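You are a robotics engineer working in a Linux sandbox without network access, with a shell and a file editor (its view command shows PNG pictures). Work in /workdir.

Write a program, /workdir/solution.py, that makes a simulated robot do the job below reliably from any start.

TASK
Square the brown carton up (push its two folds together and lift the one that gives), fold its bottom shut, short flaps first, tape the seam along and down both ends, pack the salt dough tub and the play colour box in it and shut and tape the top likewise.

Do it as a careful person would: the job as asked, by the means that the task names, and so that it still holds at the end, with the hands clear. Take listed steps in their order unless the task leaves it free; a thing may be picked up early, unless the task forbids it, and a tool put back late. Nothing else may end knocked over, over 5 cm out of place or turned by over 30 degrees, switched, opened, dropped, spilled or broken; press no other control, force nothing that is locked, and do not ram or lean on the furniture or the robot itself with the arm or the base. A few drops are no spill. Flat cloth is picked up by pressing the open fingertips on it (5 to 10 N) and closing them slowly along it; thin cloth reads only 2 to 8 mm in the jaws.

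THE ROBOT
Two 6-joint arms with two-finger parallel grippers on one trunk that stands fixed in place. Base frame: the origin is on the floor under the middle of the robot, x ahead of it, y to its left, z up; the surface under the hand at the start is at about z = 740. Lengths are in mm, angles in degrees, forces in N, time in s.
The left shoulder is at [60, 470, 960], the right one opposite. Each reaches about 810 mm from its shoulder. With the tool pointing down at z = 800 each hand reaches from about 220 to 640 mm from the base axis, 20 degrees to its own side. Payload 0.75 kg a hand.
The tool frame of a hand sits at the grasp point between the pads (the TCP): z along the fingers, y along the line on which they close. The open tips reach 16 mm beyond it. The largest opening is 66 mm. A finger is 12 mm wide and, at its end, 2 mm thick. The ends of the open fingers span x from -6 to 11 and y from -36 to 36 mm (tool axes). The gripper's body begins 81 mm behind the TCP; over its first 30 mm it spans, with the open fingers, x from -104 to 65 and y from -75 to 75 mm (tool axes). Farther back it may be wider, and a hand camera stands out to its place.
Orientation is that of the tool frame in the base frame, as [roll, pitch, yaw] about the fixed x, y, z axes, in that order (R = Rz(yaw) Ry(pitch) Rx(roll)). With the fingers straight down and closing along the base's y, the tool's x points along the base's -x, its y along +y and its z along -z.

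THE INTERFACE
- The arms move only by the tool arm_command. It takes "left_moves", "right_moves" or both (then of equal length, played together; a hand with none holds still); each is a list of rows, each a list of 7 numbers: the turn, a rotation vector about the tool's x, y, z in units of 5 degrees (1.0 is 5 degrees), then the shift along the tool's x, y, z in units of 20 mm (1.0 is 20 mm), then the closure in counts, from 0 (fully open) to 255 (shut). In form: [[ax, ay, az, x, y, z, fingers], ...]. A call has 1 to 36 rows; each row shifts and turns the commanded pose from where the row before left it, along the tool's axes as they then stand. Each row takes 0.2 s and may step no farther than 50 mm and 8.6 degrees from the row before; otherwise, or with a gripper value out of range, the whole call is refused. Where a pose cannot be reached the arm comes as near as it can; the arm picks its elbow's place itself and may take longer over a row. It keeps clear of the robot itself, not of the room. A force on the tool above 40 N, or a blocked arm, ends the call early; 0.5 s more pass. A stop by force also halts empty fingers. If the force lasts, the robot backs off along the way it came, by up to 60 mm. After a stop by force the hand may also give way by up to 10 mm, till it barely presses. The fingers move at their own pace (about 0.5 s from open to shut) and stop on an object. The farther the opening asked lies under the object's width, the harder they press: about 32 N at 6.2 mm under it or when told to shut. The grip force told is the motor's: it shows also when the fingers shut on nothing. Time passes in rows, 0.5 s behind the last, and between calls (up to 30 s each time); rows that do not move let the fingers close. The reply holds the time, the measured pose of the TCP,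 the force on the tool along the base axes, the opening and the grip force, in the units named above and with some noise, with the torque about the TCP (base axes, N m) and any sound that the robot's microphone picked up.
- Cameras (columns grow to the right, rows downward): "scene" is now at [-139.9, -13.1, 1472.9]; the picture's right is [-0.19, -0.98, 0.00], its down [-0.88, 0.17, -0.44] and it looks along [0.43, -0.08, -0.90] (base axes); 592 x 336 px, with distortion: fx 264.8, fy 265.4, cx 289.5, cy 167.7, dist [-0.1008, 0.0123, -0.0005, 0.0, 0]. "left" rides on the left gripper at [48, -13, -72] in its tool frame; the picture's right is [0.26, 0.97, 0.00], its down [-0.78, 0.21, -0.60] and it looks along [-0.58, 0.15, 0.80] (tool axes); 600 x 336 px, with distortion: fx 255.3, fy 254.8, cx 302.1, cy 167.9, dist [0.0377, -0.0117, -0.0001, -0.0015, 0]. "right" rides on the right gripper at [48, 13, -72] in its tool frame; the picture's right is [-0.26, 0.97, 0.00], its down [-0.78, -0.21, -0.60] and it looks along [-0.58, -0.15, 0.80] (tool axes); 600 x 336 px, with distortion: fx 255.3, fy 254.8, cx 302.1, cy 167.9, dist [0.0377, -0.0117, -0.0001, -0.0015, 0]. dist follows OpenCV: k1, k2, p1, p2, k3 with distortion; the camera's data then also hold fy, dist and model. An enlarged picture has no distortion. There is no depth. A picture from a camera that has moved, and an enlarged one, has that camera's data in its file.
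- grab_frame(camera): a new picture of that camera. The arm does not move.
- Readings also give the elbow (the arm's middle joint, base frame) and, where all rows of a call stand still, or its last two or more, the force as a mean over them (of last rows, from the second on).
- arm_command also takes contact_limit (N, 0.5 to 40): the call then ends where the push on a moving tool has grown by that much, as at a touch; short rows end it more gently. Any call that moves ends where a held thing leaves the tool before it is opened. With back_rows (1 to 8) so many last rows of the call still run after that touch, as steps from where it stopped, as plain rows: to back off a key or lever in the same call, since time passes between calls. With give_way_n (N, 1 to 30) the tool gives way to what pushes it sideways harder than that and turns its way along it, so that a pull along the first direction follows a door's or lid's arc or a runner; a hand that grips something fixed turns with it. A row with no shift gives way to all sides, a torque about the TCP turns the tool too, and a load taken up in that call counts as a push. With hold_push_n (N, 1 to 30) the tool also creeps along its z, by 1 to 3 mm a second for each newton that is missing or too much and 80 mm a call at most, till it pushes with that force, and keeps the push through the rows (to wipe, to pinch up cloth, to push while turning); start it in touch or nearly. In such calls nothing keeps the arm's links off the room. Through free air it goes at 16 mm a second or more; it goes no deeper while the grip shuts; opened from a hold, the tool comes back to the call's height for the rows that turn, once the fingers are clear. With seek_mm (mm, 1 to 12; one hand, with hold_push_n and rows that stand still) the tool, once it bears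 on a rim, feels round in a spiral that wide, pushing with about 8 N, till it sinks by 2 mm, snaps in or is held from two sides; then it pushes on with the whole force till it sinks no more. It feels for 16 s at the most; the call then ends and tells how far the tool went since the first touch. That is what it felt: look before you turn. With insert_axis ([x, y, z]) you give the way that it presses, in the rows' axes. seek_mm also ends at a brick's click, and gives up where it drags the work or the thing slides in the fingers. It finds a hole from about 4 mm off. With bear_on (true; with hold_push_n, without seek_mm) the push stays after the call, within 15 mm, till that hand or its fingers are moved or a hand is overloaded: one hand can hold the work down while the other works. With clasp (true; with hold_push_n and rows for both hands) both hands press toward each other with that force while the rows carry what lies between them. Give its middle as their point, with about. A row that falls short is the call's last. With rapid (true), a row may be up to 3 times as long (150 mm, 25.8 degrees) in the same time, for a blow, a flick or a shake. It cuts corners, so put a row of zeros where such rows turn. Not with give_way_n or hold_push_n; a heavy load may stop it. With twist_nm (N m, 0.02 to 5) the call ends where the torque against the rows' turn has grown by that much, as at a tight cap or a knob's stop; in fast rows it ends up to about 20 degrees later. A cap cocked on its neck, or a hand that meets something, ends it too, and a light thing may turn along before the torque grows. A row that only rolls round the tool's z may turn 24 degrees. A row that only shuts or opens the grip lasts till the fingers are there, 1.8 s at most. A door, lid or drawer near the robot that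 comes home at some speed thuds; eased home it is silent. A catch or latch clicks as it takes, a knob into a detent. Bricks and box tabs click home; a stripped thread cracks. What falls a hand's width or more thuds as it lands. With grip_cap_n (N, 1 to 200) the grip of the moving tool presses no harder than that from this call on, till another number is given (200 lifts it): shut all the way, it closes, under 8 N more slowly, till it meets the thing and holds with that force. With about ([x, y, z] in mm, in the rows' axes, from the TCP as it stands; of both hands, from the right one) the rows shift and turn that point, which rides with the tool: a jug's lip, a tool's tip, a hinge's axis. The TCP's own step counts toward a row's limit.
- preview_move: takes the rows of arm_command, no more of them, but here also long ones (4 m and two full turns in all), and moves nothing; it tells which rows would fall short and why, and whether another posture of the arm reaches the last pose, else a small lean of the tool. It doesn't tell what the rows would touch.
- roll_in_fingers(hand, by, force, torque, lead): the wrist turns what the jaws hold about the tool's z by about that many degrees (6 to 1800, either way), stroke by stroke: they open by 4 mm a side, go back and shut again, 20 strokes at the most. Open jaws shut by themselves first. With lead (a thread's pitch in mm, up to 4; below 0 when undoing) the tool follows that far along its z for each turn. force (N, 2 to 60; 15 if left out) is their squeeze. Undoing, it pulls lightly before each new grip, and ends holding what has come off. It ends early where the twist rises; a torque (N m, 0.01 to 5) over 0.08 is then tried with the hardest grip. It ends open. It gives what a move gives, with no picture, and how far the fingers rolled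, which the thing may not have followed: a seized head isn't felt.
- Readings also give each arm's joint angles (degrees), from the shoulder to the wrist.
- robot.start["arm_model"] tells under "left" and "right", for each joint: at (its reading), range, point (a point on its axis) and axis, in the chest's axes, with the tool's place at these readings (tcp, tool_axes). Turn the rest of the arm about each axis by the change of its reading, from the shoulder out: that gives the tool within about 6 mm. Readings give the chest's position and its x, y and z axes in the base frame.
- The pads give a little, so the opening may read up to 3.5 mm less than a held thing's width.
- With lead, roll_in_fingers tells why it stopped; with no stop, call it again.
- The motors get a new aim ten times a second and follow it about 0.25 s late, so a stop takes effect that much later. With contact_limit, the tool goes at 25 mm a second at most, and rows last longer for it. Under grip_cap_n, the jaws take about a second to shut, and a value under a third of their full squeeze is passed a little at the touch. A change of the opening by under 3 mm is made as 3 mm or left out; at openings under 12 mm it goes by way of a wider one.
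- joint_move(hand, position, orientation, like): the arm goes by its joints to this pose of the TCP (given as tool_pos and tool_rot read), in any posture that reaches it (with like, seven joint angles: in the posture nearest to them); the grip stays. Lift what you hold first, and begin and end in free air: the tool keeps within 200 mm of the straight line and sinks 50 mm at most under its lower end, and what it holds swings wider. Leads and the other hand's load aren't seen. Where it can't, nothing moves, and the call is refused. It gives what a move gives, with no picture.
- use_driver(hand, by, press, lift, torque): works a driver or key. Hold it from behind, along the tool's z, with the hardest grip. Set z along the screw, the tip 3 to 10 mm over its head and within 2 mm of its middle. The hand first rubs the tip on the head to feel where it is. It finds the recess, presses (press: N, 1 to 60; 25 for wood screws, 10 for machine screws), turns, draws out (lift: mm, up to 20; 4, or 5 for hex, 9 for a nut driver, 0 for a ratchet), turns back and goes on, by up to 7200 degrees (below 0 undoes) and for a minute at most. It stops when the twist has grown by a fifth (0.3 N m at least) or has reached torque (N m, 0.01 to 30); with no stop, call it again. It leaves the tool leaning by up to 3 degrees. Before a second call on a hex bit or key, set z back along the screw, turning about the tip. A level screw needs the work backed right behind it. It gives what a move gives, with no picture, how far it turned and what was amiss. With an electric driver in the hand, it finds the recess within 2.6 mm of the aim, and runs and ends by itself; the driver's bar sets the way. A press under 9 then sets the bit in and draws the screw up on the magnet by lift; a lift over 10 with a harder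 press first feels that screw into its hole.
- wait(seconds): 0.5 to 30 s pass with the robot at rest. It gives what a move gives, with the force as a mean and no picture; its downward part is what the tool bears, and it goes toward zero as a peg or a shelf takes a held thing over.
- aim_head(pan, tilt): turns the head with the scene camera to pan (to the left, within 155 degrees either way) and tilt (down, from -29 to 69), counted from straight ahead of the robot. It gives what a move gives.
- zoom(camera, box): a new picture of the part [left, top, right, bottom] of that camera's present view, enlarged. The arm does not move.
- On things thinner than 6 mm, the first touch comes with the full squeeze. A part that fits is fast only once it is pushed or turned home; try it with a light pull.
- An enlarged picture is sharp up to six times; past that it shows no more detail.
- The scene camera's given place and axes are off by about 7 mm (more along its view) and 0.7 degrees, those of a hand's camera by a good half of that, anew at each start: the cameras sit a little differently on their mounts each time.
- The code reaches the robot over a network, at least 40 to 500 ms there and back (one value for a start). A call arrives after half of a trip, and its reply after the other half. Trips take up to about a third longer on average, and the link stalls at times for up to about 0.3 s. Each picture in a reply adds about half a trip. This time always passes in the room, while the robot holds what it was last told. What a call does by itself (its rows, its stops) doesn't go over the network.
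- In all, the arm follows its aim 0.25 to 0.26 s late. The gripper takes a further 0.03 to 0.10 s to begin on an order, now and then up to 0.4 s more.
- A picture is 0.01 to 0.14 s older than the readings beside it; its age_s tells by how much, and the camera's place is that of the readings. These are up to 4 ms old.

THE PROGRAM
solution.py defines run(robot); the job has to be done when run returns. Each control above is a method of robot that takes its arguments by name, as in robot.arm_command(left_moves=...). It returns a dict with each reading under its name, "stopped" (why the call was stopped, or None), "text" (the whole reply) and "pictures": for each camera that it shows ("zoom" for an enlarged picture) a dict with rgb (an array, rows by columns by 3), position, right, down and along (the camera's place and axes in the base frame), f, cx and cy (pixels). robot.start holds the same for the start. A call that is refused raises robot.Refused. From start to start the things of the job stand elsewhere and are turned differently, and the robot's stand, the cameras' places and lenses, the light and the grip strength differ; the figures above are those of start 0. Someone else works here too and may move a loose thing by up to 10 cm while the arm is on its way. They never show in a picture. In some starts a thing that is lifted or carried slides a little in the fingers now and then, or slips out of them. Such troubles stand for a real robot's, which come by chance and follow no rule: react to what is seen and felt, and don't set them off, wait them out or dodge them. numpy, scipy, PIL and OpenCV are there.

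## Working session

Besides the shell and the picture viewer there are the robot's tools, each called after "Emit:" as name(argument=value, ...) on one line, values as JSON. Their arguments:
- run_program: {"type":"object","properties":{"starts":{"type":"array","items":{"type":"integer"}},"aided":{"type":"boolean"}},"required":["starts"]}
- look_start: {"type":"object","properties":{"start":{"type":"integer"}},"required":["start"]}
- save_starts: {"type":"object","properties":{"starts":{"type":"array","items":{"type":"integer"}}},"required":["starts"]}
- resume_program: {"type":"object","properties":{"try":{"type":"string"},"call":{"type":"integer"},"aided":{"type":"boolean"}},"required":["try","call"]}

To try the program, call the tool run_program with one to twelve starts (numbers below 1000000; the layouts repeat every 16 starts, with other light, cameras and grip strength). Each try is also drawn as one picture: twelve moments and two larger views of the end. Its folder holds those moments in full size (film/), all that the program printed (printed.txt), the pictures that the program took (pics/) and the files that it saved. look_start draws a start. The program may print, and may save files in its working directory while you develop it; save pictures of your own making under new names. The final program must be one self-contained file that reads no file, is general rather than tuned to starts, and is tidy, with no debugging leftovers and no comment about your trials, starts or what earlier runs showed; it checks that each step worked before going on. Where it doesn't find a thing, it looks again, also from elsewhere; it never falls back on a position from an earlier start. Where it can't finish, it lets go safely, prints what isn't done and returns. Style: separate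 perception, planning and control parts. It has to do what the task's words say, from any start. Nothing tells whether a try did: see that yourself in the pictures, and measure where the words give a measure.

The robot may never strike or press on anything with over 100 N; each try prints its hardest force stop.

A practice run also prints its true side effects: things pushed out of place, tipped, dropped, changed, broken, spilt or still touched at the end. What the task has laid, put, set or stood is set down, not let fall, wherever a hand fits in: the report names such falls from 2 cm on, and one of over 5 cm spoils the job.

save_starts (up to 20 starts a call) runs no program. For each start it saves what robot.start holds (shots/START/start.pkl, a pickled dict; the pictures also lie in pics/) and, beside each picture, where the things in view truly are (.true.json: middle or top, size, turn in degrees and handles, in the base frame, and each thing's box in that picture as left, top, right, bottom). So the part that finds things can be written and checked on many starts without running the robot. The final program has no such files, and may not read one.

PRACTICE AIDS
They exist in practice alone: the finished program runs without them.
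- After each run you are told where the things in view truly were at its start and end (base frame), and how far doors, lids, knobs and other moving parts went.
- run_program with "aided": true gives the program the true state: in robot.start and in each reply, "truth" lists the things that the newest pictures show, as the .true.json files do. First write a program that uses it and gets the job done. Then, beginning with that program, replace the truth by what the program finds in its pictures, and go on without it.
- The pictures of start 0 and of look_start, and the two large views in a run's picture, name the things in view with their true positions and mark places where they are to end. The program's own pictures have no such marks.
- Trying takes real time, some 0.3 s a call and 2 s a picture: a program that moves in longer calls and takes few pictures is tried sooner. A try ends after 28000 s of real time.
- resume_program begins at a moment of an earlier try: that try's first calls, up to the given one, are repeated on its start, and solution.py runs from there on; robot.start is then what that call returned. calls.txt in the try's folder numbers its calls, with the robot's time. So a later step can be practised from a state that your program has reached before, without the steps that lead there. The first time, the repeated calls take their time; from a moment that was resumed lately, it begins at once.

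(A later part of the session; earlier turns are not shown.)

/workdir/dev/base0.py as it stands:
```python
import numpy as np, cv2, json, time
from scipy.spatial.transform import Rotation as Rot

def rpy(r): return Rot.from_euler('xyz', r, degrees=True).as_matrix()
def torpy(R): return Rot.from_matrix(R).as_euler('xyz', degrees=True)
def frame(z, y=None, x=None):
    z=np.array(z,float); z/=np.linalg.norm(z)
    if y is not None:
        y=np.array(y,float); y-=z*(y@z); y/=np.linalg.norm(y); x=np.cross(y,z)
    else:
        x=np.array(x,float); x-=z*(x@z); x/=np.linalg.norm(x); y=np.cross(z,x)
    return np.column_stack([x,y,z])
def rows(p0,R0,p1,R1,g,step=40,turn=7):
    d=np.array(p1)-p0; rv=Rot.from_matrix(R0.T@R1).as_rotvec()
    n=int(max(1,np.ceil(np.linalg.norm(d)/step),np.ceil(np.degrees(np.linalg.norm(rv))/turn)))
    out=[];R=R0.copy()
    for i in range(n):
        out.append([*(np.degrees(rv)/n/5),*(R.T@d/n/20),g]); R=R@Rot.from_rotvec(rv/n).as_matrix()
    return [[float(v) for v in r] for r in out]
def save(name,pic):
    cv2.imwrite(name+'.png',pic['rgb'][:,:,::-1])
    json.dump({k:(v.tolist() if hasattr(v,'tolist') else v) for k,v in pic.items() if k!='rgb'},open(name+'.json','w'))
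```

```bash
cd /workdir; ls -R runs/003_start0; cut -c1-300 runs/003_start0/printed.txt | head -40; cat runs/003_start0/calls.txt | cut -c1-200
```

```text
runs/003_start0:
calls.txt
film
film.png
gun1.json
gun1.png
gun2.json
gun2.png
gun3.json
gun3.png
pics
printed.txt
scene.json
scene.png
solution.py
z_carton.json
z_carton.png
z_gun.json
z_gun.png
z_leaf.json
z_leaf.png

runs/003_start0/film:
00_0s.png
01_0s.png
02_6s.png
03_6s.png
04_10s.png
05_10s.png
06_15s.png
07_15s.png
08_20s.png
09_20s.png
10_20s.png
11_20s.png

runs/003_start0/pics:
000_left.json
000_left.png
000_right.json
000_right.png
000_scene.json
000_scene.png
008_scene.json
008_scene.png
009_zoom.json
009_zoom.png
010_zoom.json
010_zoom.png
011_zoom.json
011_zoom.png
015_right.json
015_right.png
017_right.json
017_right.png
019_right.json
019_right.png
['Refused', 'start']
want [330, -420, 1000] [180.   0. 180.] got [329.5, -419.5, 999.9] [179.3, -0.3, 179.8] [7.6, 1.5, 2.3] 2.1 7 None []
clock: 2.1
left_tool_pos: [325.4, 139.4, 1047.8]
left_tool_rot: [179.0, -0.8, 179.8]
left_wrist_force: [-0.3, -1.0, 0.8]
left_wrist_torque: [0.07, 0.02, 0.08]
left_opening: 65.9
left_finger_force: 0.1
left_joint angles: [51.3, 13.7, 0.0, 74.4, 0.0, 93.2, 51.0]
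left_elbow: [141.0, 370.0, 1237.0]
right_tool_pos: [329.5, -419.5, 999.9]
right_tool_rot: [179.3, -0.3, 179.8]
right_wrist_force: [7.6, 1.5, 2.3]
right_wrist_torque: [-0.08, 0.11, -0.1]
right_opening: 65.9
right_finger_force: 0.0
right_joint angles: [10.1, -14.6, 0.0, 117.2, 0.7, 77.6, 10.1]
right_elbow: [43.1, -472.9, 1265.0]
right joints allow a turn about the tool's z of: [160.0, -180.0]
chest position: [-0.0, 0.1, 960.0]
chest axes: [[1.0, 0.0, 0.0], [0.0, 1.0, 0.0], [0.0, 0.0, 1.0]]
head pan, tilt: [-11.0, 63.8]
{'stopped': None, 'clock': 2.1, 'left_tool_pos': [325.4, 139.4, 1047.8], 'left_tool_rot': [179.0, -0.8, 179.8], 'left_wrist_force': [-0.3, -1.0, 0.8], 'left_wrist_torque': [0.07, 0.02, 0.08], 'left_opening': 65.9, 'left_finger_force': 0.1, 'left_joint angles': [51.3, 13.7, 0.0, 74.4, 0.0, 93.2, 51.0
want [330, 420, 1000] [180.   0. 180.] got [333.3, 420.0, 996.1] [-179.5, -0.3, -179.9] [6.4, -1.0, 1.2] 4.6 8 None []
[333.0, 420.0, 995.8] [-179.4, -0.3, -180.0] [5.7, -2.2, 2.3] 5.7
[332.9, 420.0, 995.8] [-179.4, -0.3, -180.0] [6.8, -2.0, 1.9] 6.8
[332.8, 420.1, 995.7] [-179.4, -0.3, -180.0] [6.4, -1.6, 1.9] 7.9
clock: 9.6
left_tool_pos: [332.8, 420.2, 995.4]
left_tool_rot: [-179.4, -0.3, -180.0]
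left_wrist_force: [5.4, -1.2, 1.1]
left_wrist_torque: [0.1, 0.07, 0.02]
left_opening: 65.9
left_finger_force: 0.0
left_joint angles: [9.9, -13.8, 0.0, 117.3, 0.6, 76.7, 9.7]
left_elbow: [47.0, 471.9, 1266.0]
right_tool_pos: [328.3, -419.7, 999.4]
right_tool_rot: [179.2, -0.3, -180.0]
right_wrist_force: [5.8, 2.0, 1.3]
1 2.1 s arm_command
2 4.6 s arm_command
3 5.7 s arm_command
4 6.8 s arm_command
5 7.9 s arm_command
6 9.6 s aim_head
7 9.9 s grab_frame
8 10.5 s zoom
9 11.1 s zoom
10 11.7 s zoom
11 13.3 s wait
12 15.0 s arm_command
13 15.4 s grab_frame
14 17.1 s arm_command
15 17.4 s grab_frame
16 19.3 s arm_command
17 19.7 s grab_frame
18 20.2 s preview_move
```

View /workdir/runs/003_start0/z_leaf.png

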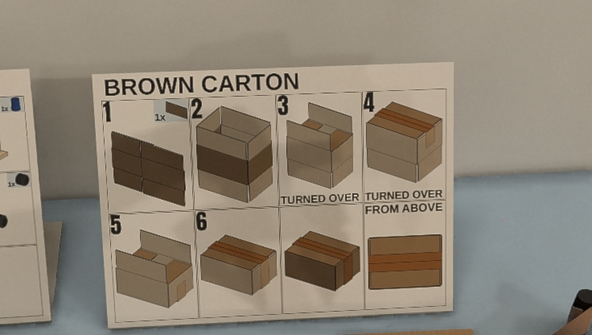

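View /workdir/runs/003_start0/z_gun.png

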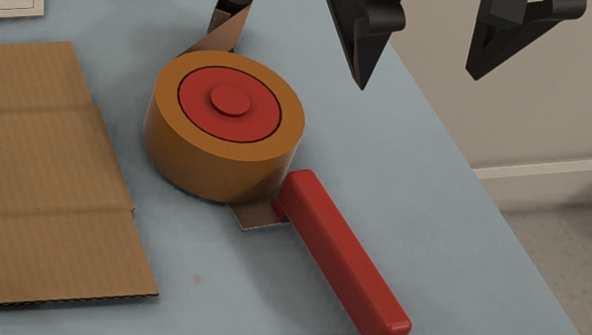

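View /workdir/runs/003_start0/z_carton.png

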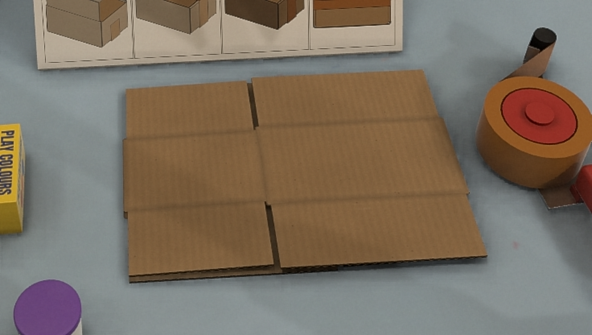

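View /workdir/runs/003_start0/gun1.png

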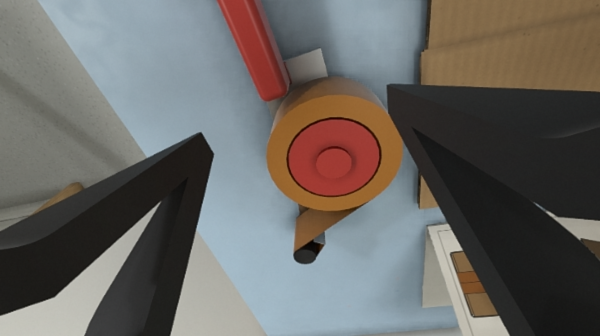

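View /workdir/runs/003_start0/gun3.png

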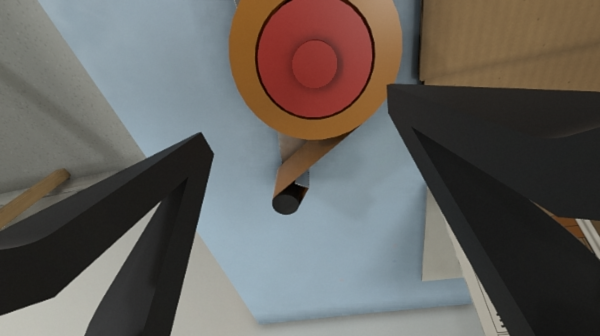

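View /workdir/runs/003_start0/film.png

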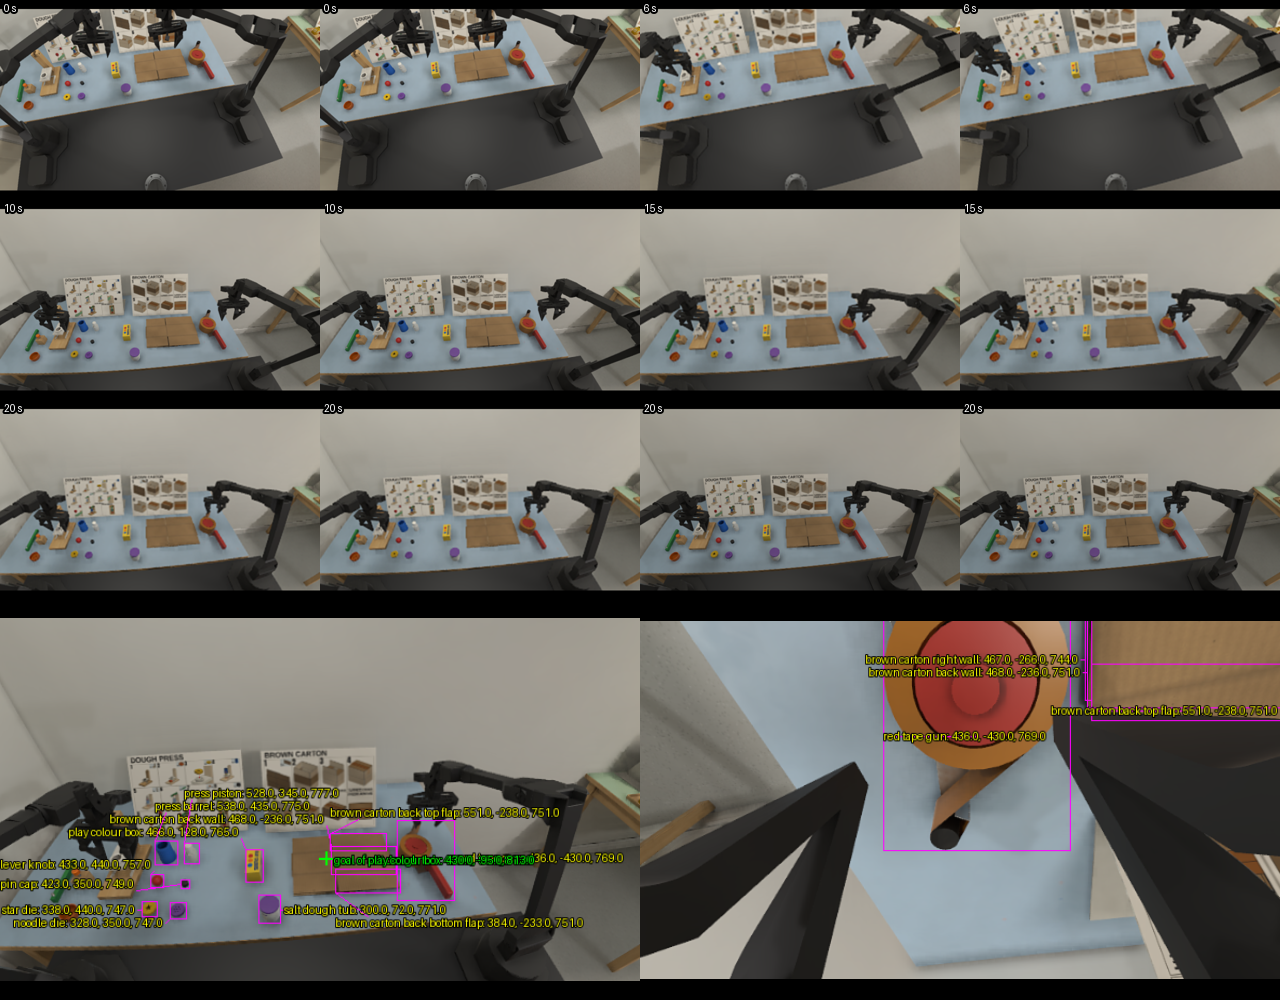

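```bash
cd /workdir && cat dev/base0.py > solution.py; cat >> solution.py <<'EOF'
def run(robot):
    r=robot.start
    cmd={h:[np.array(r[h+'_tool_pos']),rpy(r[h+'_tool_rot'])] for h in('left','right')}
    def go(h,p,R,g=0):
        nonlocal r
        rw=rows(cmd[h][0],cmd[h][1],p,R,g)
        r=robot.arm_command(**{h+'_moves':rw})
        cmd[h]=[np.array(p,float),R]
        print('want',np.round(p),torpy(R).round(1),'got',r[h+'_tool_pos'],r[h+'_tool_rot'],r[h+'_wrist_force'],r['clock'],len(rw),r['stopped'],r[h+'_joint angles'])
        return r
    D=frame([0,0,-1],y=[0,1,0])
    go('left',[330,420,1000],D)
    go('right',[330,-420,1000],D)
    def look(name,P,w=60):
        pic=robot.grab_frame(camera='right')['pictures']['right']; save(name,pic)
        d=np.array(P)-pic['position']
        u,v=pic['cx']+pic['f']*(d@pic['right'])/(d@pic['along']),pic['cy']+pic['f']*(d@pic['down'])/(d@pic['along'])
        u=np.clip(u,w,600-w); v=np.clip(v,w*.56,336-w*.56)
        z=robot.zoom(camera='right',box=[int(u-w),int(v-w*.56),int(u+w),int(v+w*.56)])
        save(name+'z',z['pictures']['zoom'])
    tip=np.array([575,-440,770])
    def view(name,az,el,dist,P=tip,w=70):
        z=np.array([np.cos(np.radians(az))*np.cos(np.radians(el)),np.sin(np.radians(az))*np.cos(np.radians(el)),-np.sin(np.radians(el))])
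        y=np.array([-np.sin(np.radians(az)),np.cos(np.radians(az)),0])
        R=frame(z,y=y)
        p=np.array(P)-z*dist+R[:,0]*40
        go('right',p+[0,0,40],R); go('right',p,R); look(name,P,w)
    view('a',0,90,90)
    view('b',0,115,100)
    view('c',70,60,110)
    view('d',100,65,100)
    go('right',[500,-430,950],D)
    view('e',-60,70,110)
    view('f',-90,70,110)
    go('right',[500,-430,950],D)
    view('g',0,90,110,P=[400,-430,770],w=100)
    view('h',-90,70,130,P=[430,-430,770],w=140)
    go('right',[450,-430,950],D)
    view('i',90,65,130,P=[430,-430,770],w=140)
    go('right',[450,-430,950],D)
    go('right',[450,-430,1100],D)
    r=robot.aim_head(pan=-36,tilt=45)
    pic=robot.grab_frame(camera='scene')['pictures']['scene']
    for n,P in [('s1',tip),('s2',[400,-430,760])]:
        d=np.array(P)-pic['position'];w=48
        u,v=pic['cx']+pic['f']*(d@pic['right'])/(d@pic['along']),pic['cy']+pic['f']*(d@pic['down'])/(d@pic['along'])
        save(n,robot.zoom(camera='scene',box=[int(u-w),int(v-w*.56),int(u+w),int(v+w*.56)])['pictures']['zoom'])
EOF
cat > dev/mont.py <<'EOF'
import sys,cv2,numpy as np,os
# usage: mont.py out cols scale files...
out,cols,scale=sys.argv[1],int(sys.argv[2]),float(sys.argv[3])
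ims=[]
for f in sys.argv[4:]:
    i=cv2.imread(f)
    if i is None: continue
    c=np.zeros((336,600,3),np.uint8)
    if i.shape[0]>336 or i.shape[1]>600:
        s=min(336/i.shape[0],600/i.shape[1]); i=cv2.resize(i,None,fx=s,fy=s,interpolation=cv2.INTER_AREA)
    c[:i.shape[0],:i.shape[1]]=i[:336,:600]
    c=cv2.resize(c,None,fx=scale,fy=scale,interpolation=cv2.INTER_CUBIC if scale>1 else cv2.INTER_AREA)
    cv2.putText(c,os.path.basename(f)[:-4],(4,14),0,0.5,(0,255,255),1,cv2.LINE_AA)
    ims.append(c)
while len(ims)%cols: ims.append(ims[0]*0)
cv2.imwrite(out,np.vstack([np.hstack(ims[i:i+cols]) for i in range(0,len(ims),cols)]))
EOF
```

```text
(no output)
```

Emit:
run_program(starts=[0])

```text
start 0: the program ran to its end; ended at 69 s after 47 calls; force stops 0; side effects: none; picture: runs/004_start0/film.png
truly, at the start (base frame, mm): brown carton middle [472.0, -96.0, 742.0], turned -92.0 degrees; salt dough tub middle [300.0, 72.0, 771.0], turned 142.0 degrees; brown carton inside top [430.0, -95.0, 813.0], turned -92.0 degrees; play colour box middle [466.0, 128.0, 765.0], turned -179.0 degrees; brown carton back bottom flap middle [384.0, -233.0, 751.0], turned to 0.0 degrees (shut 90.0, open 0.0); brown carton front bottom flap middle [388.0, -93.0, 742.0], turned to 0.0 degrees (shut 90.0, open 0.0); brown carton left bottom flap middle [393.0, -63.0, 748.0], turned to 0.0 degrees (shut 90.0, open 0.0); brown carton back wall middle [468.0, -236.0, 751.0], turned to 178.0 degrees (shut 90.0, open 0.0); brown carton left wall middle [473.0, -66.0, 748.0], turned to 2.0 degrees (shut 90.0, open 0.0); noodle die middle [328.0, 350.0, 747.0], turned 90.0 degrees; pin cap middle [423.0, 350.0, 749.0], turned 90.0 degrees; brown carton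 back top flap middle [551.0, -238.0, 751.0], turned to 0.0 degrees (shut 90.0, open 0.0); brown carton left top flap middle [552.0, -68.0, 748.0], turned to 0.0 degrees (shut 90.0, open 0.0); brown carton front top flap middle [555.0, -98.0, 742.0], turned to 0.0 degrees (shut 90.0, open 0.0); press piston middle [528.0, 345.0, 777.0], turned 90.0 degrees; red tape gun middle [436.0, -430.0, 769.0], turned 5.0 degrees
truly, at the end (base frame, mm): brown carton middle [472.0, -96.0, 742.0], turned -92.0 degrees; salt dough tub middle [300.0, 72.0, 771.0], turned 142.0 degrees; brown carton inside top [430.0, -95.0, 813.0], turned -92.0 degrees; play colour box middle [466.0, 128.0, 765.0], turned -179.0 degrees; star die middle [338.0, 440.0, 747.0], turned 90.0 degrees; noodle die middle [328.0, 350.0, 747.0], turned 90.0 degrees; lever knob middle [433.0, 440.0, 757.0], turned 90.0 degrees; pin cap middle [423.0, 350.0, 749.0], turned 90.0 degrees; press barrel middle [538.0, 435.0, 775.0], turned 90.0 degrees; red tape gun middle [436.0, -430.0, 769.0], turned 5.0 degrees; press piston middle [528.0, 345.0, 777.0], turned 90.0 degrees; press stand middle [486.0, 565.0, 837.0], turned -90.0 degrees; pivot pin middle [443.0, 695.0, 780.0], turned 90.0 degrees; brown carton right wall middle [467.0, -266.0, 744.0], turned to 2.0 degrees (shut 90.0, open 0.0); pin block middle [443.0, 695.0, 762.0], turned -90.0 degrees; brown carton back wall middle [468.0, -236.0, 751.0], turned to 178.0 degrees (shut 90.0, open 0.0)
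truly, parts that move: brown carton back bottom flap turns from 90 (shut) to 0 (open) degrees: 0 at the start, 0 to 0 on the way, 0 at the end; brown carton front bottom flap turns from 90 (shut) to 0 (open) degrees: 0 at the start, 0 to 0 on the way, 0 at the end; brown carton left bottom flap turns from 90 (shut) to 0 (open) degrees: 0 at the start, 0 to 0 on the way, 0 at the end; brown carton back wall turns from 90 (shut) to 0 (open) degrees: 178 at the start, 178 to 178 on the way, 178 at the end; brown carton left wall turns from 90 (shut) to 0 (open) degrees: 2 at the start, 2 to 2 on the way, 2 at the end; brown carton back top flap turns from 90 (shut) to 0 (open) degrees: 0 at the start, 0 to 0 on the way, 0 at the end; brown carton left top flap turns from 90 (shut) to 0 (open) degrees: 0 at the start, 0 to 0 on the way, 0 at the end; brown carton front top flap turns from 90 (shut) to 0 (open) degrees: 0 at the start, 0 to 0 on the way, 0 at the end
 25.4, -79.4] [-5.6, 0.8, 1.4] 22.0 1 None [-14.2, 48.7, 0.0, 60.7, 24.7, 79.7, -120.6]
want [ 500 -430  950] [180.   0. 180.] got [492.2, -428.8, 928.5] [179.3, 2.5, 179.8] [8.2, 0.3, -1.3] 27.2 15 None [5.2, 16.7, 0.0, 93.2, 0.6, 67.6, 5.1]
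want [ 537. -375.  900.] [180.  20. 120.] got [528.1, -375.2, 885.8] [176.9, 20.4, 118.9] [-8.6, -4.4, 0.2] 29.9 9 None [19.5, 25.2, 0.0, 91.1, -22.9, 59.1, 91.1]
want [ 537. -375.  860.] [180.  20. 120.] got [532.8, -374.2, 850.6] [176.4, 20.6, 118.6] [0.0, -0.2, 2.7] 31.1 1 None [19.5, 29.1, 0.0, 92.3, -24.5, 54.1, 93.9]
want [ 575. -365.  900.] [180.  20.  90.] got [566.1, -361.5, 889.1] [177.1, 19.5, 89.5] [-11.9, -3.9, 0.2] 34.1 5 None [19.4, 39.4, 0.0, 65.5, -19.6, 79.7, 113.7]
want [ 575. -365.  860.] [180.  20.  90.] got [571.6, -358.6, 855.1] [176.5, 19.0, 89.0] [1.6, 0.1, 3.1] 35.2 1 None [19.4, 42.6, 0.0, 66.2, -19.7, 75.4, 115.4]
want [ 500 -430  950] [180.   0. 180.] got [491.3, -425.4, 930.4] [179.3, 2.7, 179.6] [9.9, 0.9, -0.9] 40.1 14 None [5.7, 16.4, 0.0, 93.3, 0.4, 67.6, 5.9]
want [ 360. -430.  920.] [180.   0. 180.] got [355.1, -429.4, 896.7] [179.1, 2.7, 179.7] [7.0, 0.2, -0.8] 41.8 4 None [7.4, -3.9, 0.0, 127.8, 0.7, 53.4, 7.3]
want [ 360. -430.  880.] [180.   0. 180.] got [356.2, -428.9, 862.2] [179.0, 3.6, 179.8] [1.9, -1.6, 2.9] 42.9 1 None [7.6, 0.3, 0.0, 131.1, 0.7, 45.0, 7.3]
want [ 430. -348.  918.] [180.  20.  90.] got [420.1, -348.2, 900.1] [176.8, 19.3, 89.0] [-7.1, -4.7, -0.2] 47.7 14 None [28.2, 15.0, 0.0, 104.1, -19.7, 68.9, 127.1]
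want [ 430. -348.  878.] [180.  20.  90.] got [428.7, -343.3, 865.4] [176.2, 19.0, 88.6] [1.1, 0.5, 3.1] 48.9 1 None [28.2, 19.7, 0.0, 104.5, -20.5, 63.6, 129.4]
want [ 450 -430  950] [180.   0. 180.] got [438.8, -426.8, 927.9] [179.3, 2.3, 179.6] [-3.5, 0.0, -3.5] 53.8 14 None [6.3, 7.6, 0.0, 106.4, 0.5, 63.7, 6.4]
want [ 430. -521.  911.] [-180.   25.  -90.] got [420.7, -514.5, 892.0] [-176.9, 26.0, -88.7] [-6.5, 3.5, -0.3] 57.5 14 None [-20.6, 13.3, 0.0, 110.5, 27.8, 66.1, -124.9]
want [ 430. -521.  871.] [-180.   25.  -90.] got [427.9, -517.3, 856.9] [-176.3, 25.8, -88.2] [1.6, -1.2, 3.8] 58.5 1 None [-20.6, 18.2, 0.0, 111.2, 29.2, 60.8, -128.3]
want [ 450 -430  950] [180.   0. 180.] got [436.6, -430.6, 930.9] [178.8, 2.9, 179.8] [-5.9, -2.2, -1.5] 63.4 14 None [5.5, 6.6, 0.0, 107.1, 1.0, 63.3, 5.2]
want [ 450 -430 1100] [180.   0. 180.] got [434.2, -430.7, 1074.9] [178.9, 2.1, -179.9] [-0.7, 0.6, -3.4] 65.1 4 None [5.5, 1.8, 0.0, 85.0, 0.9, 91.0, 5.4]
```

```bash
cd /workdir/runs/004_start0; cat printed.txt; python3 ../../dev/mont.py ../../view/a.png 3 1 {a,b,c}.png {a,b,c}z.png {d,e,f}.png {d,e,f}z.png; python3 ../../dev/mont.py ../../view/b.png 3 1 {g,h,i}.png {g,h,i}z.png s1.png s2.png
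```

```text
want [ 330  420 1000] [180.   0. 180.] got [327.7, 415.7, 1001.2] [-179.5, -0.3, -180.0] [6.9, -0.8, 2.1] 2.3 8 None [11.1, -14.8, 0.0, 117.2, 0.6, 77.8, 11.0]
want [ 330 -420 1000] [180.   0. 180.] got [332.7, -417.9, 996.8] [179.4, -0.5, 179.8] [7.3, 1.4, 1.7] 4.6 7 None [10.3, -13.7, 0.0, 117.0, 0.7, 77.1, 10.3]
want [ 535. -440.  900.] [180.   0. 180.] got [532.4, -437.8, 894.5] [179.2, -0.8, 180.0] [-10.1, 0.6, -0.1] 6.7 6 None [3.5, 28.1, 0.0, 81.8, 0.9, 70.9, 3.2]
want [ 535. -440.  860.] [180.   0. 180.] got [534.8, -437.8, 860.2] [179.1, -0.1, 179.9] [0.8, 0.5, 2.9] 7.8 1 None [3.5, 30.7, 0.0, 84.4, 1.0, 64.9, 3.2]
want [ 581. -440.  918.] [180. -25. 180.] got [588.4, -434.3, 903.9] [178.6, -17.8, -179.5] [-14.7, 0.0, -8.7] 11.0 4 None [3.1, 63.9, 0.0, 15.5, 2.4, 118.4, 3.5]
want [ 581. -440.  878.] [180. -25. 180.] got [574.6, -435.1, 852.7] [179.1, -23.7, -179.9] [20.8, 0.9, -2.5] 12.1 1 None [3.1, 64.1, 0.0, 26.3, 2.3, 113.3, 3.6]
want [ 544. -524.  885.] [ 180.   30. -110.] got [539.8, -519.8, 867.5] [-177.5, 31.7, -108.7] [5.4, -0.5, 0.6] 16.8 13 None [-18.5, 30.3, 0.0, 90.1, 36.4, 62.0, -107.3]
want [ 544. -524.  845.] [ 180.   30. -110.] got [542.0, -519.8, 834.8] [-176.6, 31.9, -108.1] [1.7, -0.4, 3.0] 17.9 1 None [-18.5, 33.7, 0.0, 91.3, 38.5, 57.8, -111.3]
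want [ 589. -517.  884.] [180.  25. -80.] got [580.1, -516.5, 870.7] [-176.9, 25.7, -79.6] [-13.6, 3.2, 0.1] 20.9 5 None [-14.2, 44.6, 0.0, 61.1, 24.7, 83.3, -118.9]
want [ 589. -517.  844.] [180.  25. -80.] got [585.7, -518.6, 833.2] [-176.8, 25.4, -79.4] [-5.6, 0.8, 1.4] 22.0 1 None [-14.2, 48.7, 0.0, 60.7, 24.7, 79.7, -120.6]
want [ 500 -430  950] [180.   0. 180.] got [492.2, -428.8, 928.5] [179.3, 2.5, 179.8] [8.2, 0.3, -1.3] 27.2 15 None [5.2, 16.7, 0.0, 93.2, 0.6, 67.6, 5.1]
want [ 537. -375.  900.] [180.  20. 120.] got [528.1, -375.2, 885.8] [176.9, 20.4, 118.9] [-8.6, -4.4, 0.2] 29.9 9 None [19.5, 25.2, 0.0, 91.1, -22.9, 59.1, 91.1]
want [ 537. -375.  860.] [180.  20. 120.] got [532.8, -374.2, 850.6] [176.4, 20.6, 118.6] [0.0, -0.2, 2.7] 31.1 1 None [19.5, 29.1, 0.0, 92.3, -24.5, 54.1, 93.9]
want [ 575. -365.  900.] [180.  20.  90.] got [566.1, -361.5, 889.1] [177.1, 19.5, 89.5] [-11.9, -3.9, 0.2] 34.1 5 None [19.4, 39.4, 0.0, 65.5, -19.6, 79.7, 113.7]
want [ 575. -365.  860.] [180.  20.  90.] got [571.6, -358.6, 855.1] [176.5, 19.0, 89.0] [1.6, 0.1, 3.1] 35.2 1 None [19.4, 42.6, 0.0, 66.2, -19.7, 75.4, 115.4]
want [ 500 -430  950] [180.   0. 180.] got [491.3, -425.4, 930.4] [179.3, 2.7, 179.6] [9.9, 0.9, -0.9] 40.1 14 None [5.7, 16.4, 0.0, 93.3, 0.4, 67.6, 5.9]
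want [ 360. -430.  920.] [180.   0. 180.] got [355.1, -429.4, 896.7] [179.1, 2.7, 179.7] [7.0, 0.2, -0.8] 41.8 4 None [7.4, -3.9, 0.0, 127.8, 0.7, 53.4, 7.3]
want [ 360. -430.  880.] [180.   0. 180.] got [356.2, -428.9, 862.2] [179.0, 3.6, 179.8] [1.9, -1.6, 2.9] 42.9 1 None [7.6, 0.3, 0.0, 131.1, 0.7, 45.0, 7.3]
want [ 430. -348.  918.] [180.  20.  90.] got [420.1, -348.2, 900.1] [176.8, 19.3, 89.0] [-7.1, -4.7, -0.2] 47.7 14 None [28.2, 15.0, 0.0, 104.1, -19.7, 68.9, 127.1]
want [ 430. -348.  878.] [180.  20.  90.] got [428.7, -343.3, 865.4] [176.2, 19.0, 88.6] [1.1, 0.5, 3.1] 48.9 1 None [28.2, 19.7, 0.0, 104.5, -20.5, 63.6, 129.4]
want [ 450 -430  950] [180.   0. 180.] got [438.8, -426.8, 927.9] [179.3, 2.3, 179.6] [-3.5, 0.0, -3.5] 53.8 14 None [6.3, 7.6, 0.0, 106.4, 0.5, 63.7, 6.4]
want [ 430. -521.  911.] [-180.   25.  -90.] got [420.7, -514.5, 892.0] [-176.9, 26.0, -88.7] [-6.5, 3.5, -0.3] 57.5 14 None [-20.6, 13.3, 0.0, 110.5, 27.8, 66.1, -124.9]
want [ 430. -521.  871.] [-180.   25.  -90.] got [427.9, -517.3, 856.9] [-176.3, 25.8, -88.2] [1.6, -1.2, 3.8] 58.5 1 None [-20.6, 18.2, 0.0, 111.2, 29.2, 60.8, -128.3]
want [ 450 -430  950] [180.   0. 180.] got [436.6, -430.6, 930.9] [178.8, 2.9, 179.8] [-5.9, -2.2, -1.5] 63.4 14 None [5.5, 6.6, 0.0, 107.1, 1.0, 63.3, 5.2]
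want [ 450 -430 1100] [180.   0. 180.] got [434.2, -430.7, 1074.9] [178.9, 2.1, -179.9] [-0.7, 0.6, -3.4] 65.1 4 None [5.5, 1.8, 0.0, 85.0, 0.9, 91.0, 5.4]
```

View /workdir/view/a.png

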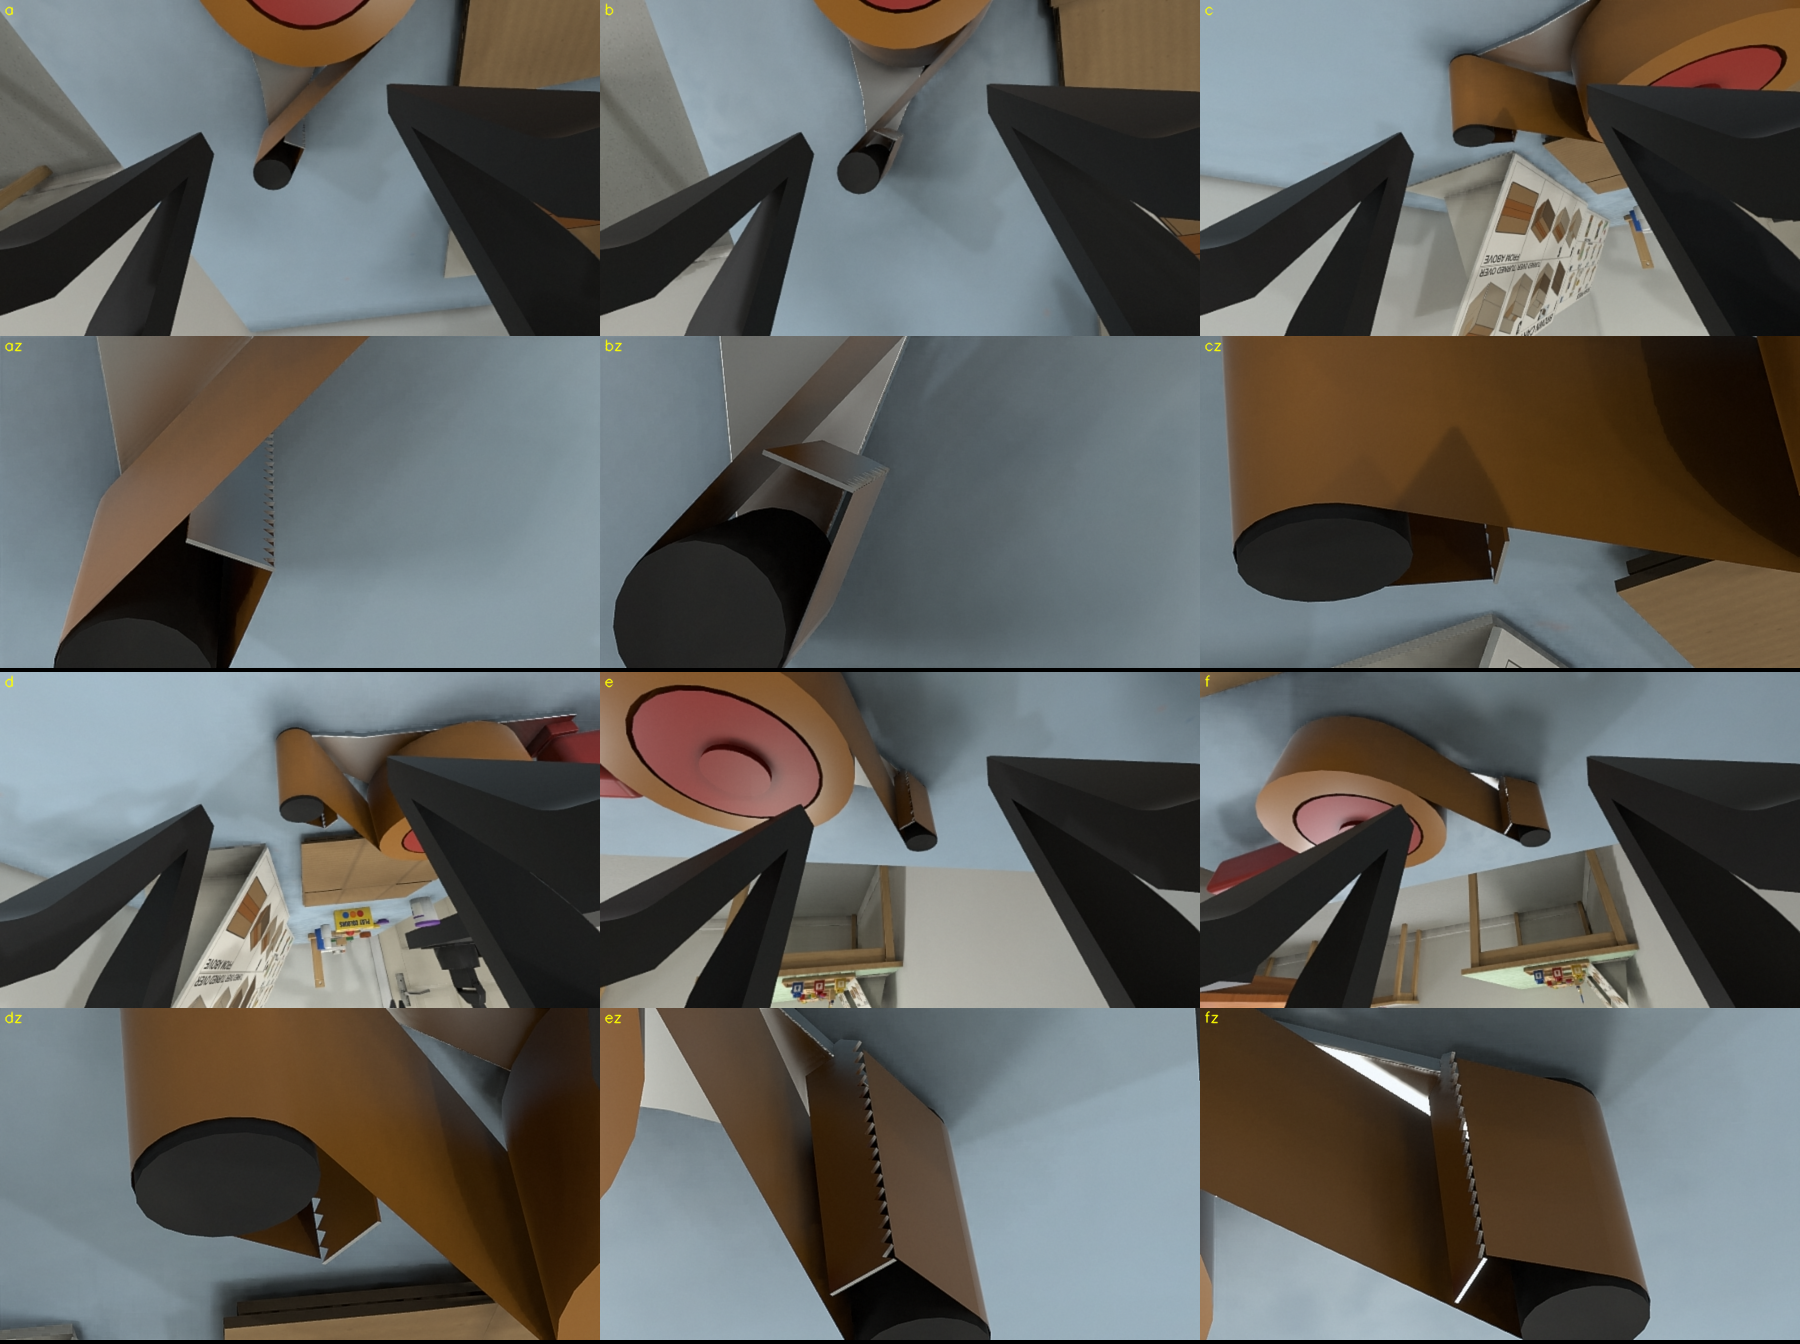

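View /workdir/view/b.png

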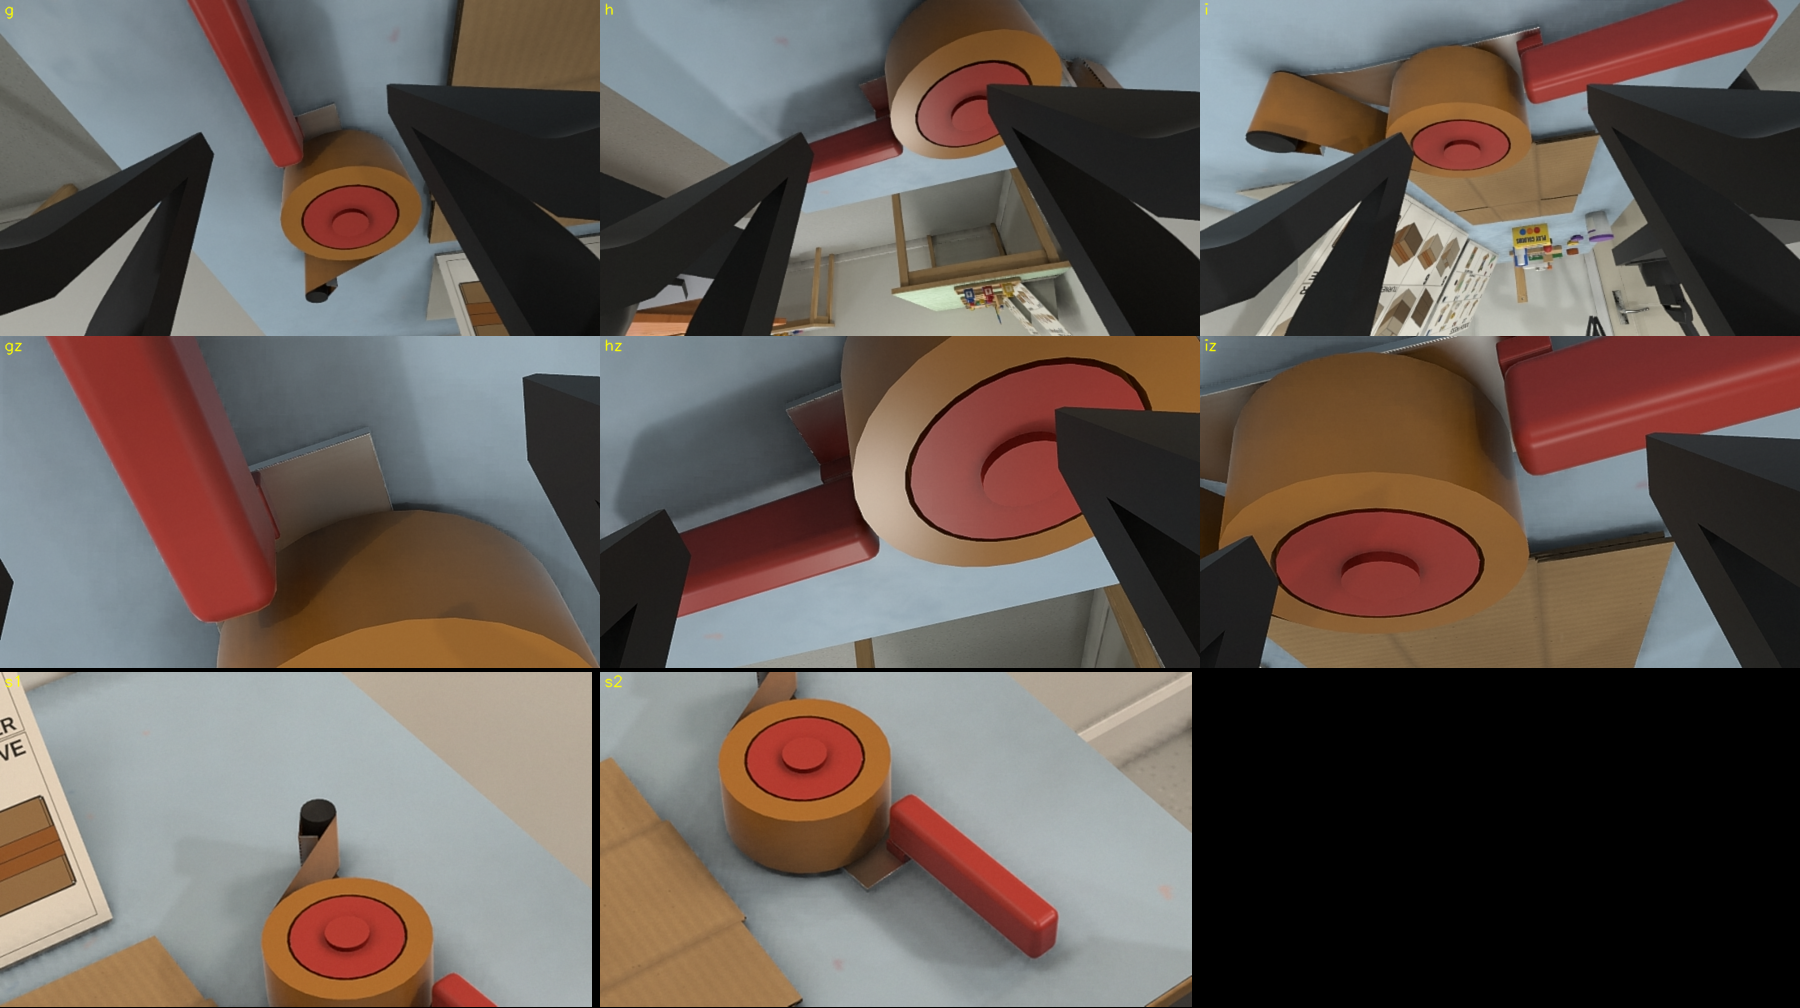

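```bash
cd /workdir; ls -la --time-style=full-iso runs/004_start0 | head -8; ls -la --time-style=full-iso solution.py
cat > dev/ctl0.py <<'EOF'
import numpy as np, cv2, json, time
from scipy.spatial.transform import Rotation as Rot
np.set_printoptions(precision=1,suppress=True,linewidth=200)
def rpy(r): return Rot.from_euler('xyz', r, degrees=True).as_matrix()
def torpy(R): return Rot.from_matrix(R).as_euler('xyz', degrees=True)
def rv(R): return np.degrees(Rot.from_matrix(R).as_rotvec())
def rot(v): return Rot.from_rotvec(np.radians(np.array(v,float))).as_matrix()
def frame(z, y=None, x=None):
    z=np.array(z,float); z/=np.linalg.norm(z)
    if y is not None:
        y=np.array(y,float); y-=z*(y@z); y/=np.linalg.norm(y); x=np.cross(y,z)
    else:
        x=np.array(x,float); x-=z*(x@z); x/=np.linalg.norm(x); y=np.cross(z,x)
    return np.column_stack([x,y,z])
def rows(p0,R0,p1,R1,g,step=40,turn=7,n=None):
    d=np.array(p1)-p0; w=Rot.from_matrix(R0.T@R1).as_rotvec()
    n=n or int(max(1,np.ceil(np.linalg.norm(d)/step),np.ceil(np.degrees(np.linalg.norm(w))/turn)))
    out=[];R=R0.copy()
    for i in range(n):
        out.append([*(np.degrees(w)/n/5),*(R.T@d/n/20),g]); R=R@Rot.from_rotvec(w/n).as_matrix()
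    return [[float(v) for v in r] for r in out]
def save(name,pic):
    cv2.imwrite(name+'.png',pic['rgb'][:,:,::-1])
    json.dump({k:(v.tolist() if hasattr(v,'tolist') else v) for k,v in pic.items() if k!='rgb'},open(name+'.json','w'))
LOG=open('log.txt','w')
def log(*a): print(*a,file=LOG,flush=True)
D=frame([0,0,-1],y=[0,1,0])
def proj(pic,P):
    d=np.array(P,float)-pic['position']; x,y=(d@pic['right'])/(d@pic['along']),(d@pic['down'])/(d@pic['along'])
    k=pic.get('dist',[0]*5); r2=x*x+y*y; s=1+k[0]*r2+k[1]*r2*r2
    return pic['cx']+pic['f']*x*s,pic['cy']+pic.get('fy',pic['f'])*y*s
class B:
    def __init__(s,robot):
        s.robot=robot; s.r=robot.start; s.truth={}
        s.cmd={h:[s.pos(h),s.rot(h)] for h in('left','right')}
        s.g={h:(0 if s.r[h+'_opening']>60 else 255) for h in s.cmd}; s.pic=None; s.see(s.r)
    def see(s,r):
        for t in r.get('truth',[]) or []: s.truth[t['name']]=t
    def pos(s,h): return np.array(s.r[h+'_tool_pos'],float)
    def rot(s,h): return rpy(s.r[h+'_tool_rot'])
    def report(s,hs,tag=''):
        for h in hs:
            log(f"{s.r['clock']:6.1f} {tag} {h[0]} cmd",s.cmd[h][0],'err',s.pos(h)-s.cmd[h][0],rv(s.rot(h)@s.cmd[h][1].T),'F',s.r[h+'_wrist_force'],'op',s.r[h+'_opening'],s.r['stopped'] or '', *[l for l in s.r['text'].split('\n') if not l.startswith(('left_','right_','clock','chest','head','right joints','left joints'))])
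    def go(s,h,p,R=None,g=None,step=40,turn=7,tag='',**kw):
        R=s.cmd[h][1] if R is None else R
        if g is not None: s.g[h]=g
        rw=rows(*s.cmd[h],p,R,s.g[h],step,turn)
        for i in range(0,len(rw),36):
            s.r=s.robot.arm_command(**{h+'_moves':rw[i:i+36]},**kw); s.see(s.r)
        s.cmd[h]=[np.array(p,float),R]; s.report([h],tag)
        return s.r
    def rel(s,h,d,**kw): return s.go(h,s.cmd[h][0]+np.array(d,float),**kw)
    def both(s,L,Rr,tag='',**kw):
        mv={}
        for h,path in(('left',L),('right',Rr)):
            rw=[]
            for p,R in path:
                rw+=rows(*s.cmd[h],p,R,s.g[h],n=1); s.cmd[h]=[np.array(p,float),R]
            mv[h+'_moves']=rw
        s.r=s.robot.arm_command(**mv,**kw); s.see(s.r); s.report(['left','right'],tag)
    def grab(s,cam,name=None):
        r=s.robot.grab_frame(camera=cam); s.see(r); pic=r['pictures'][cam]
        if cam=='scene': s.pic=pic
        if name: save(name,pic)
        return pic
    def zoom(s,name,P,w=70,cam='scene',pic=None):
        pic=pic or s.pic or s.grab('scene')
        u,v=proj(pic,P); H,W=pic['rgb'].shape[:2]; h=w*.566
        u=np.clip(u,w,W-w); v=np.clip(v,h,H-h)
        r=s.robot.zoom(camera=cam,box=[int(u-w),int(v-h),int(u+w),int(v+h)]); s.see(r)
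        save(name,r['pictures']['zoom']); return r['pictures']['zoom']
    def carton(s,tag=''):
        T=s.truth; c=T.get('brown carton')
        log('   T',tag,c and (c['centre'],c['yaw'],c['tilt']),{''.join(w[0] for w in n.split()[2:]):t['now'] for n,t in sorted(T.items()) if 'now' in t and 'carton' in n})
EOF
cat dev/ctl0.py > solution.py; cat >> solution.py <<'EOF'
def run(robot):
    b=B(robot); t0=time.time()
    b.go('left',[330,300,1000],D)
    b.go('right',[380,-100,950],D)
    for d in [(0,0,0),(5,0,0),(5,0,0),(5,0,0),(-5,0,0),(-5,0,0),(-5,0,0),(0,5,0),(0,5,0),(0,5,0),(0,-5,0),(0,-5,0),(0,-5,0),(0,0,5),(0,0,5),(0,0,5),(0,0,5),(0,0,-5),(0,0,-5),(0,0,-5),(0,0,-5)]:
        b.rel('right',d)
    for i in range(4): b.rel('left',(0,0,10*(-1)**i)); b.report(['right'],'idle')
    b.rel('right',(0,0,0))
    for i in range(4): b.rel('right',(0,0,80*(-1)**i))
    b.go('right',[260,-200,800],D,g=255)
    b.rel('right',(0,0,-70),contact_limit=4,step=10); log(b.r['text'])
    b.rel('right',(0,0,0))
    b.rel('right',(0,0,20))
    b.rel('right',(0,0,-20))
    for i in range(4): b.rel('right',(0,0,-3))
    b.rel('right',(0,0,150))
    log('real',time.time()-t0)
    b.go('right',[330,-150,1000],D,g=0)
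    b.grab('scene')
    for n,R,g in [('o1',D,0),('o2',rot([0,0,90])@D,0),('o3',rot([0,0,90])@D,255),('o4',D,255),('o5',rot([0,-35,0])@D,255),('o6',rot([0,-35,0])@rot([0,0,90])@D,255)]:
        b.go('right',[330,-150,1000],R,g=g); b.rel('right',(0,0,0)); log(b.r['right_tool_pos'],b.r['right_tool_rot'])
        b.zoom(n,np.array([330,-150,1000])-R[:,2]*90,110)
    log('real',time.time()-t0)
EOF
```

```text
total 5408
drwxr-xr-x 4 agent agent    4096 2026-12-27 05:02:25.744828057 +0000 .
drwxr-xr-x 5 agent agent    4096 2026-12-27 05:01:51.712826813 +0000 ..
-rw-r--r-- 1 agent agent     278 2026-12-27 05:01:55.332073676 +0000 a.json
-rw-r--r-- 1 agent agent  198099 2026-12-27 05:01:55.328826945 +0000 a.png
-rw-r--r-- 1 agent agent     198 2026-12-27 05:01:55.702358384 +0000 az.json
-rw-r--r-- 1 agent agent  176053 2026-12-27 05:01:55.700826959 +0000 az.png
-rw-r--r-- 1 agent agent     279 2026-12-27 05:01:57.444657410 +0000 b.json
-rw-r--r-- 1 agent agent 3426 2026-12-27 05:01:42.615485124 +0000 solution.py
```

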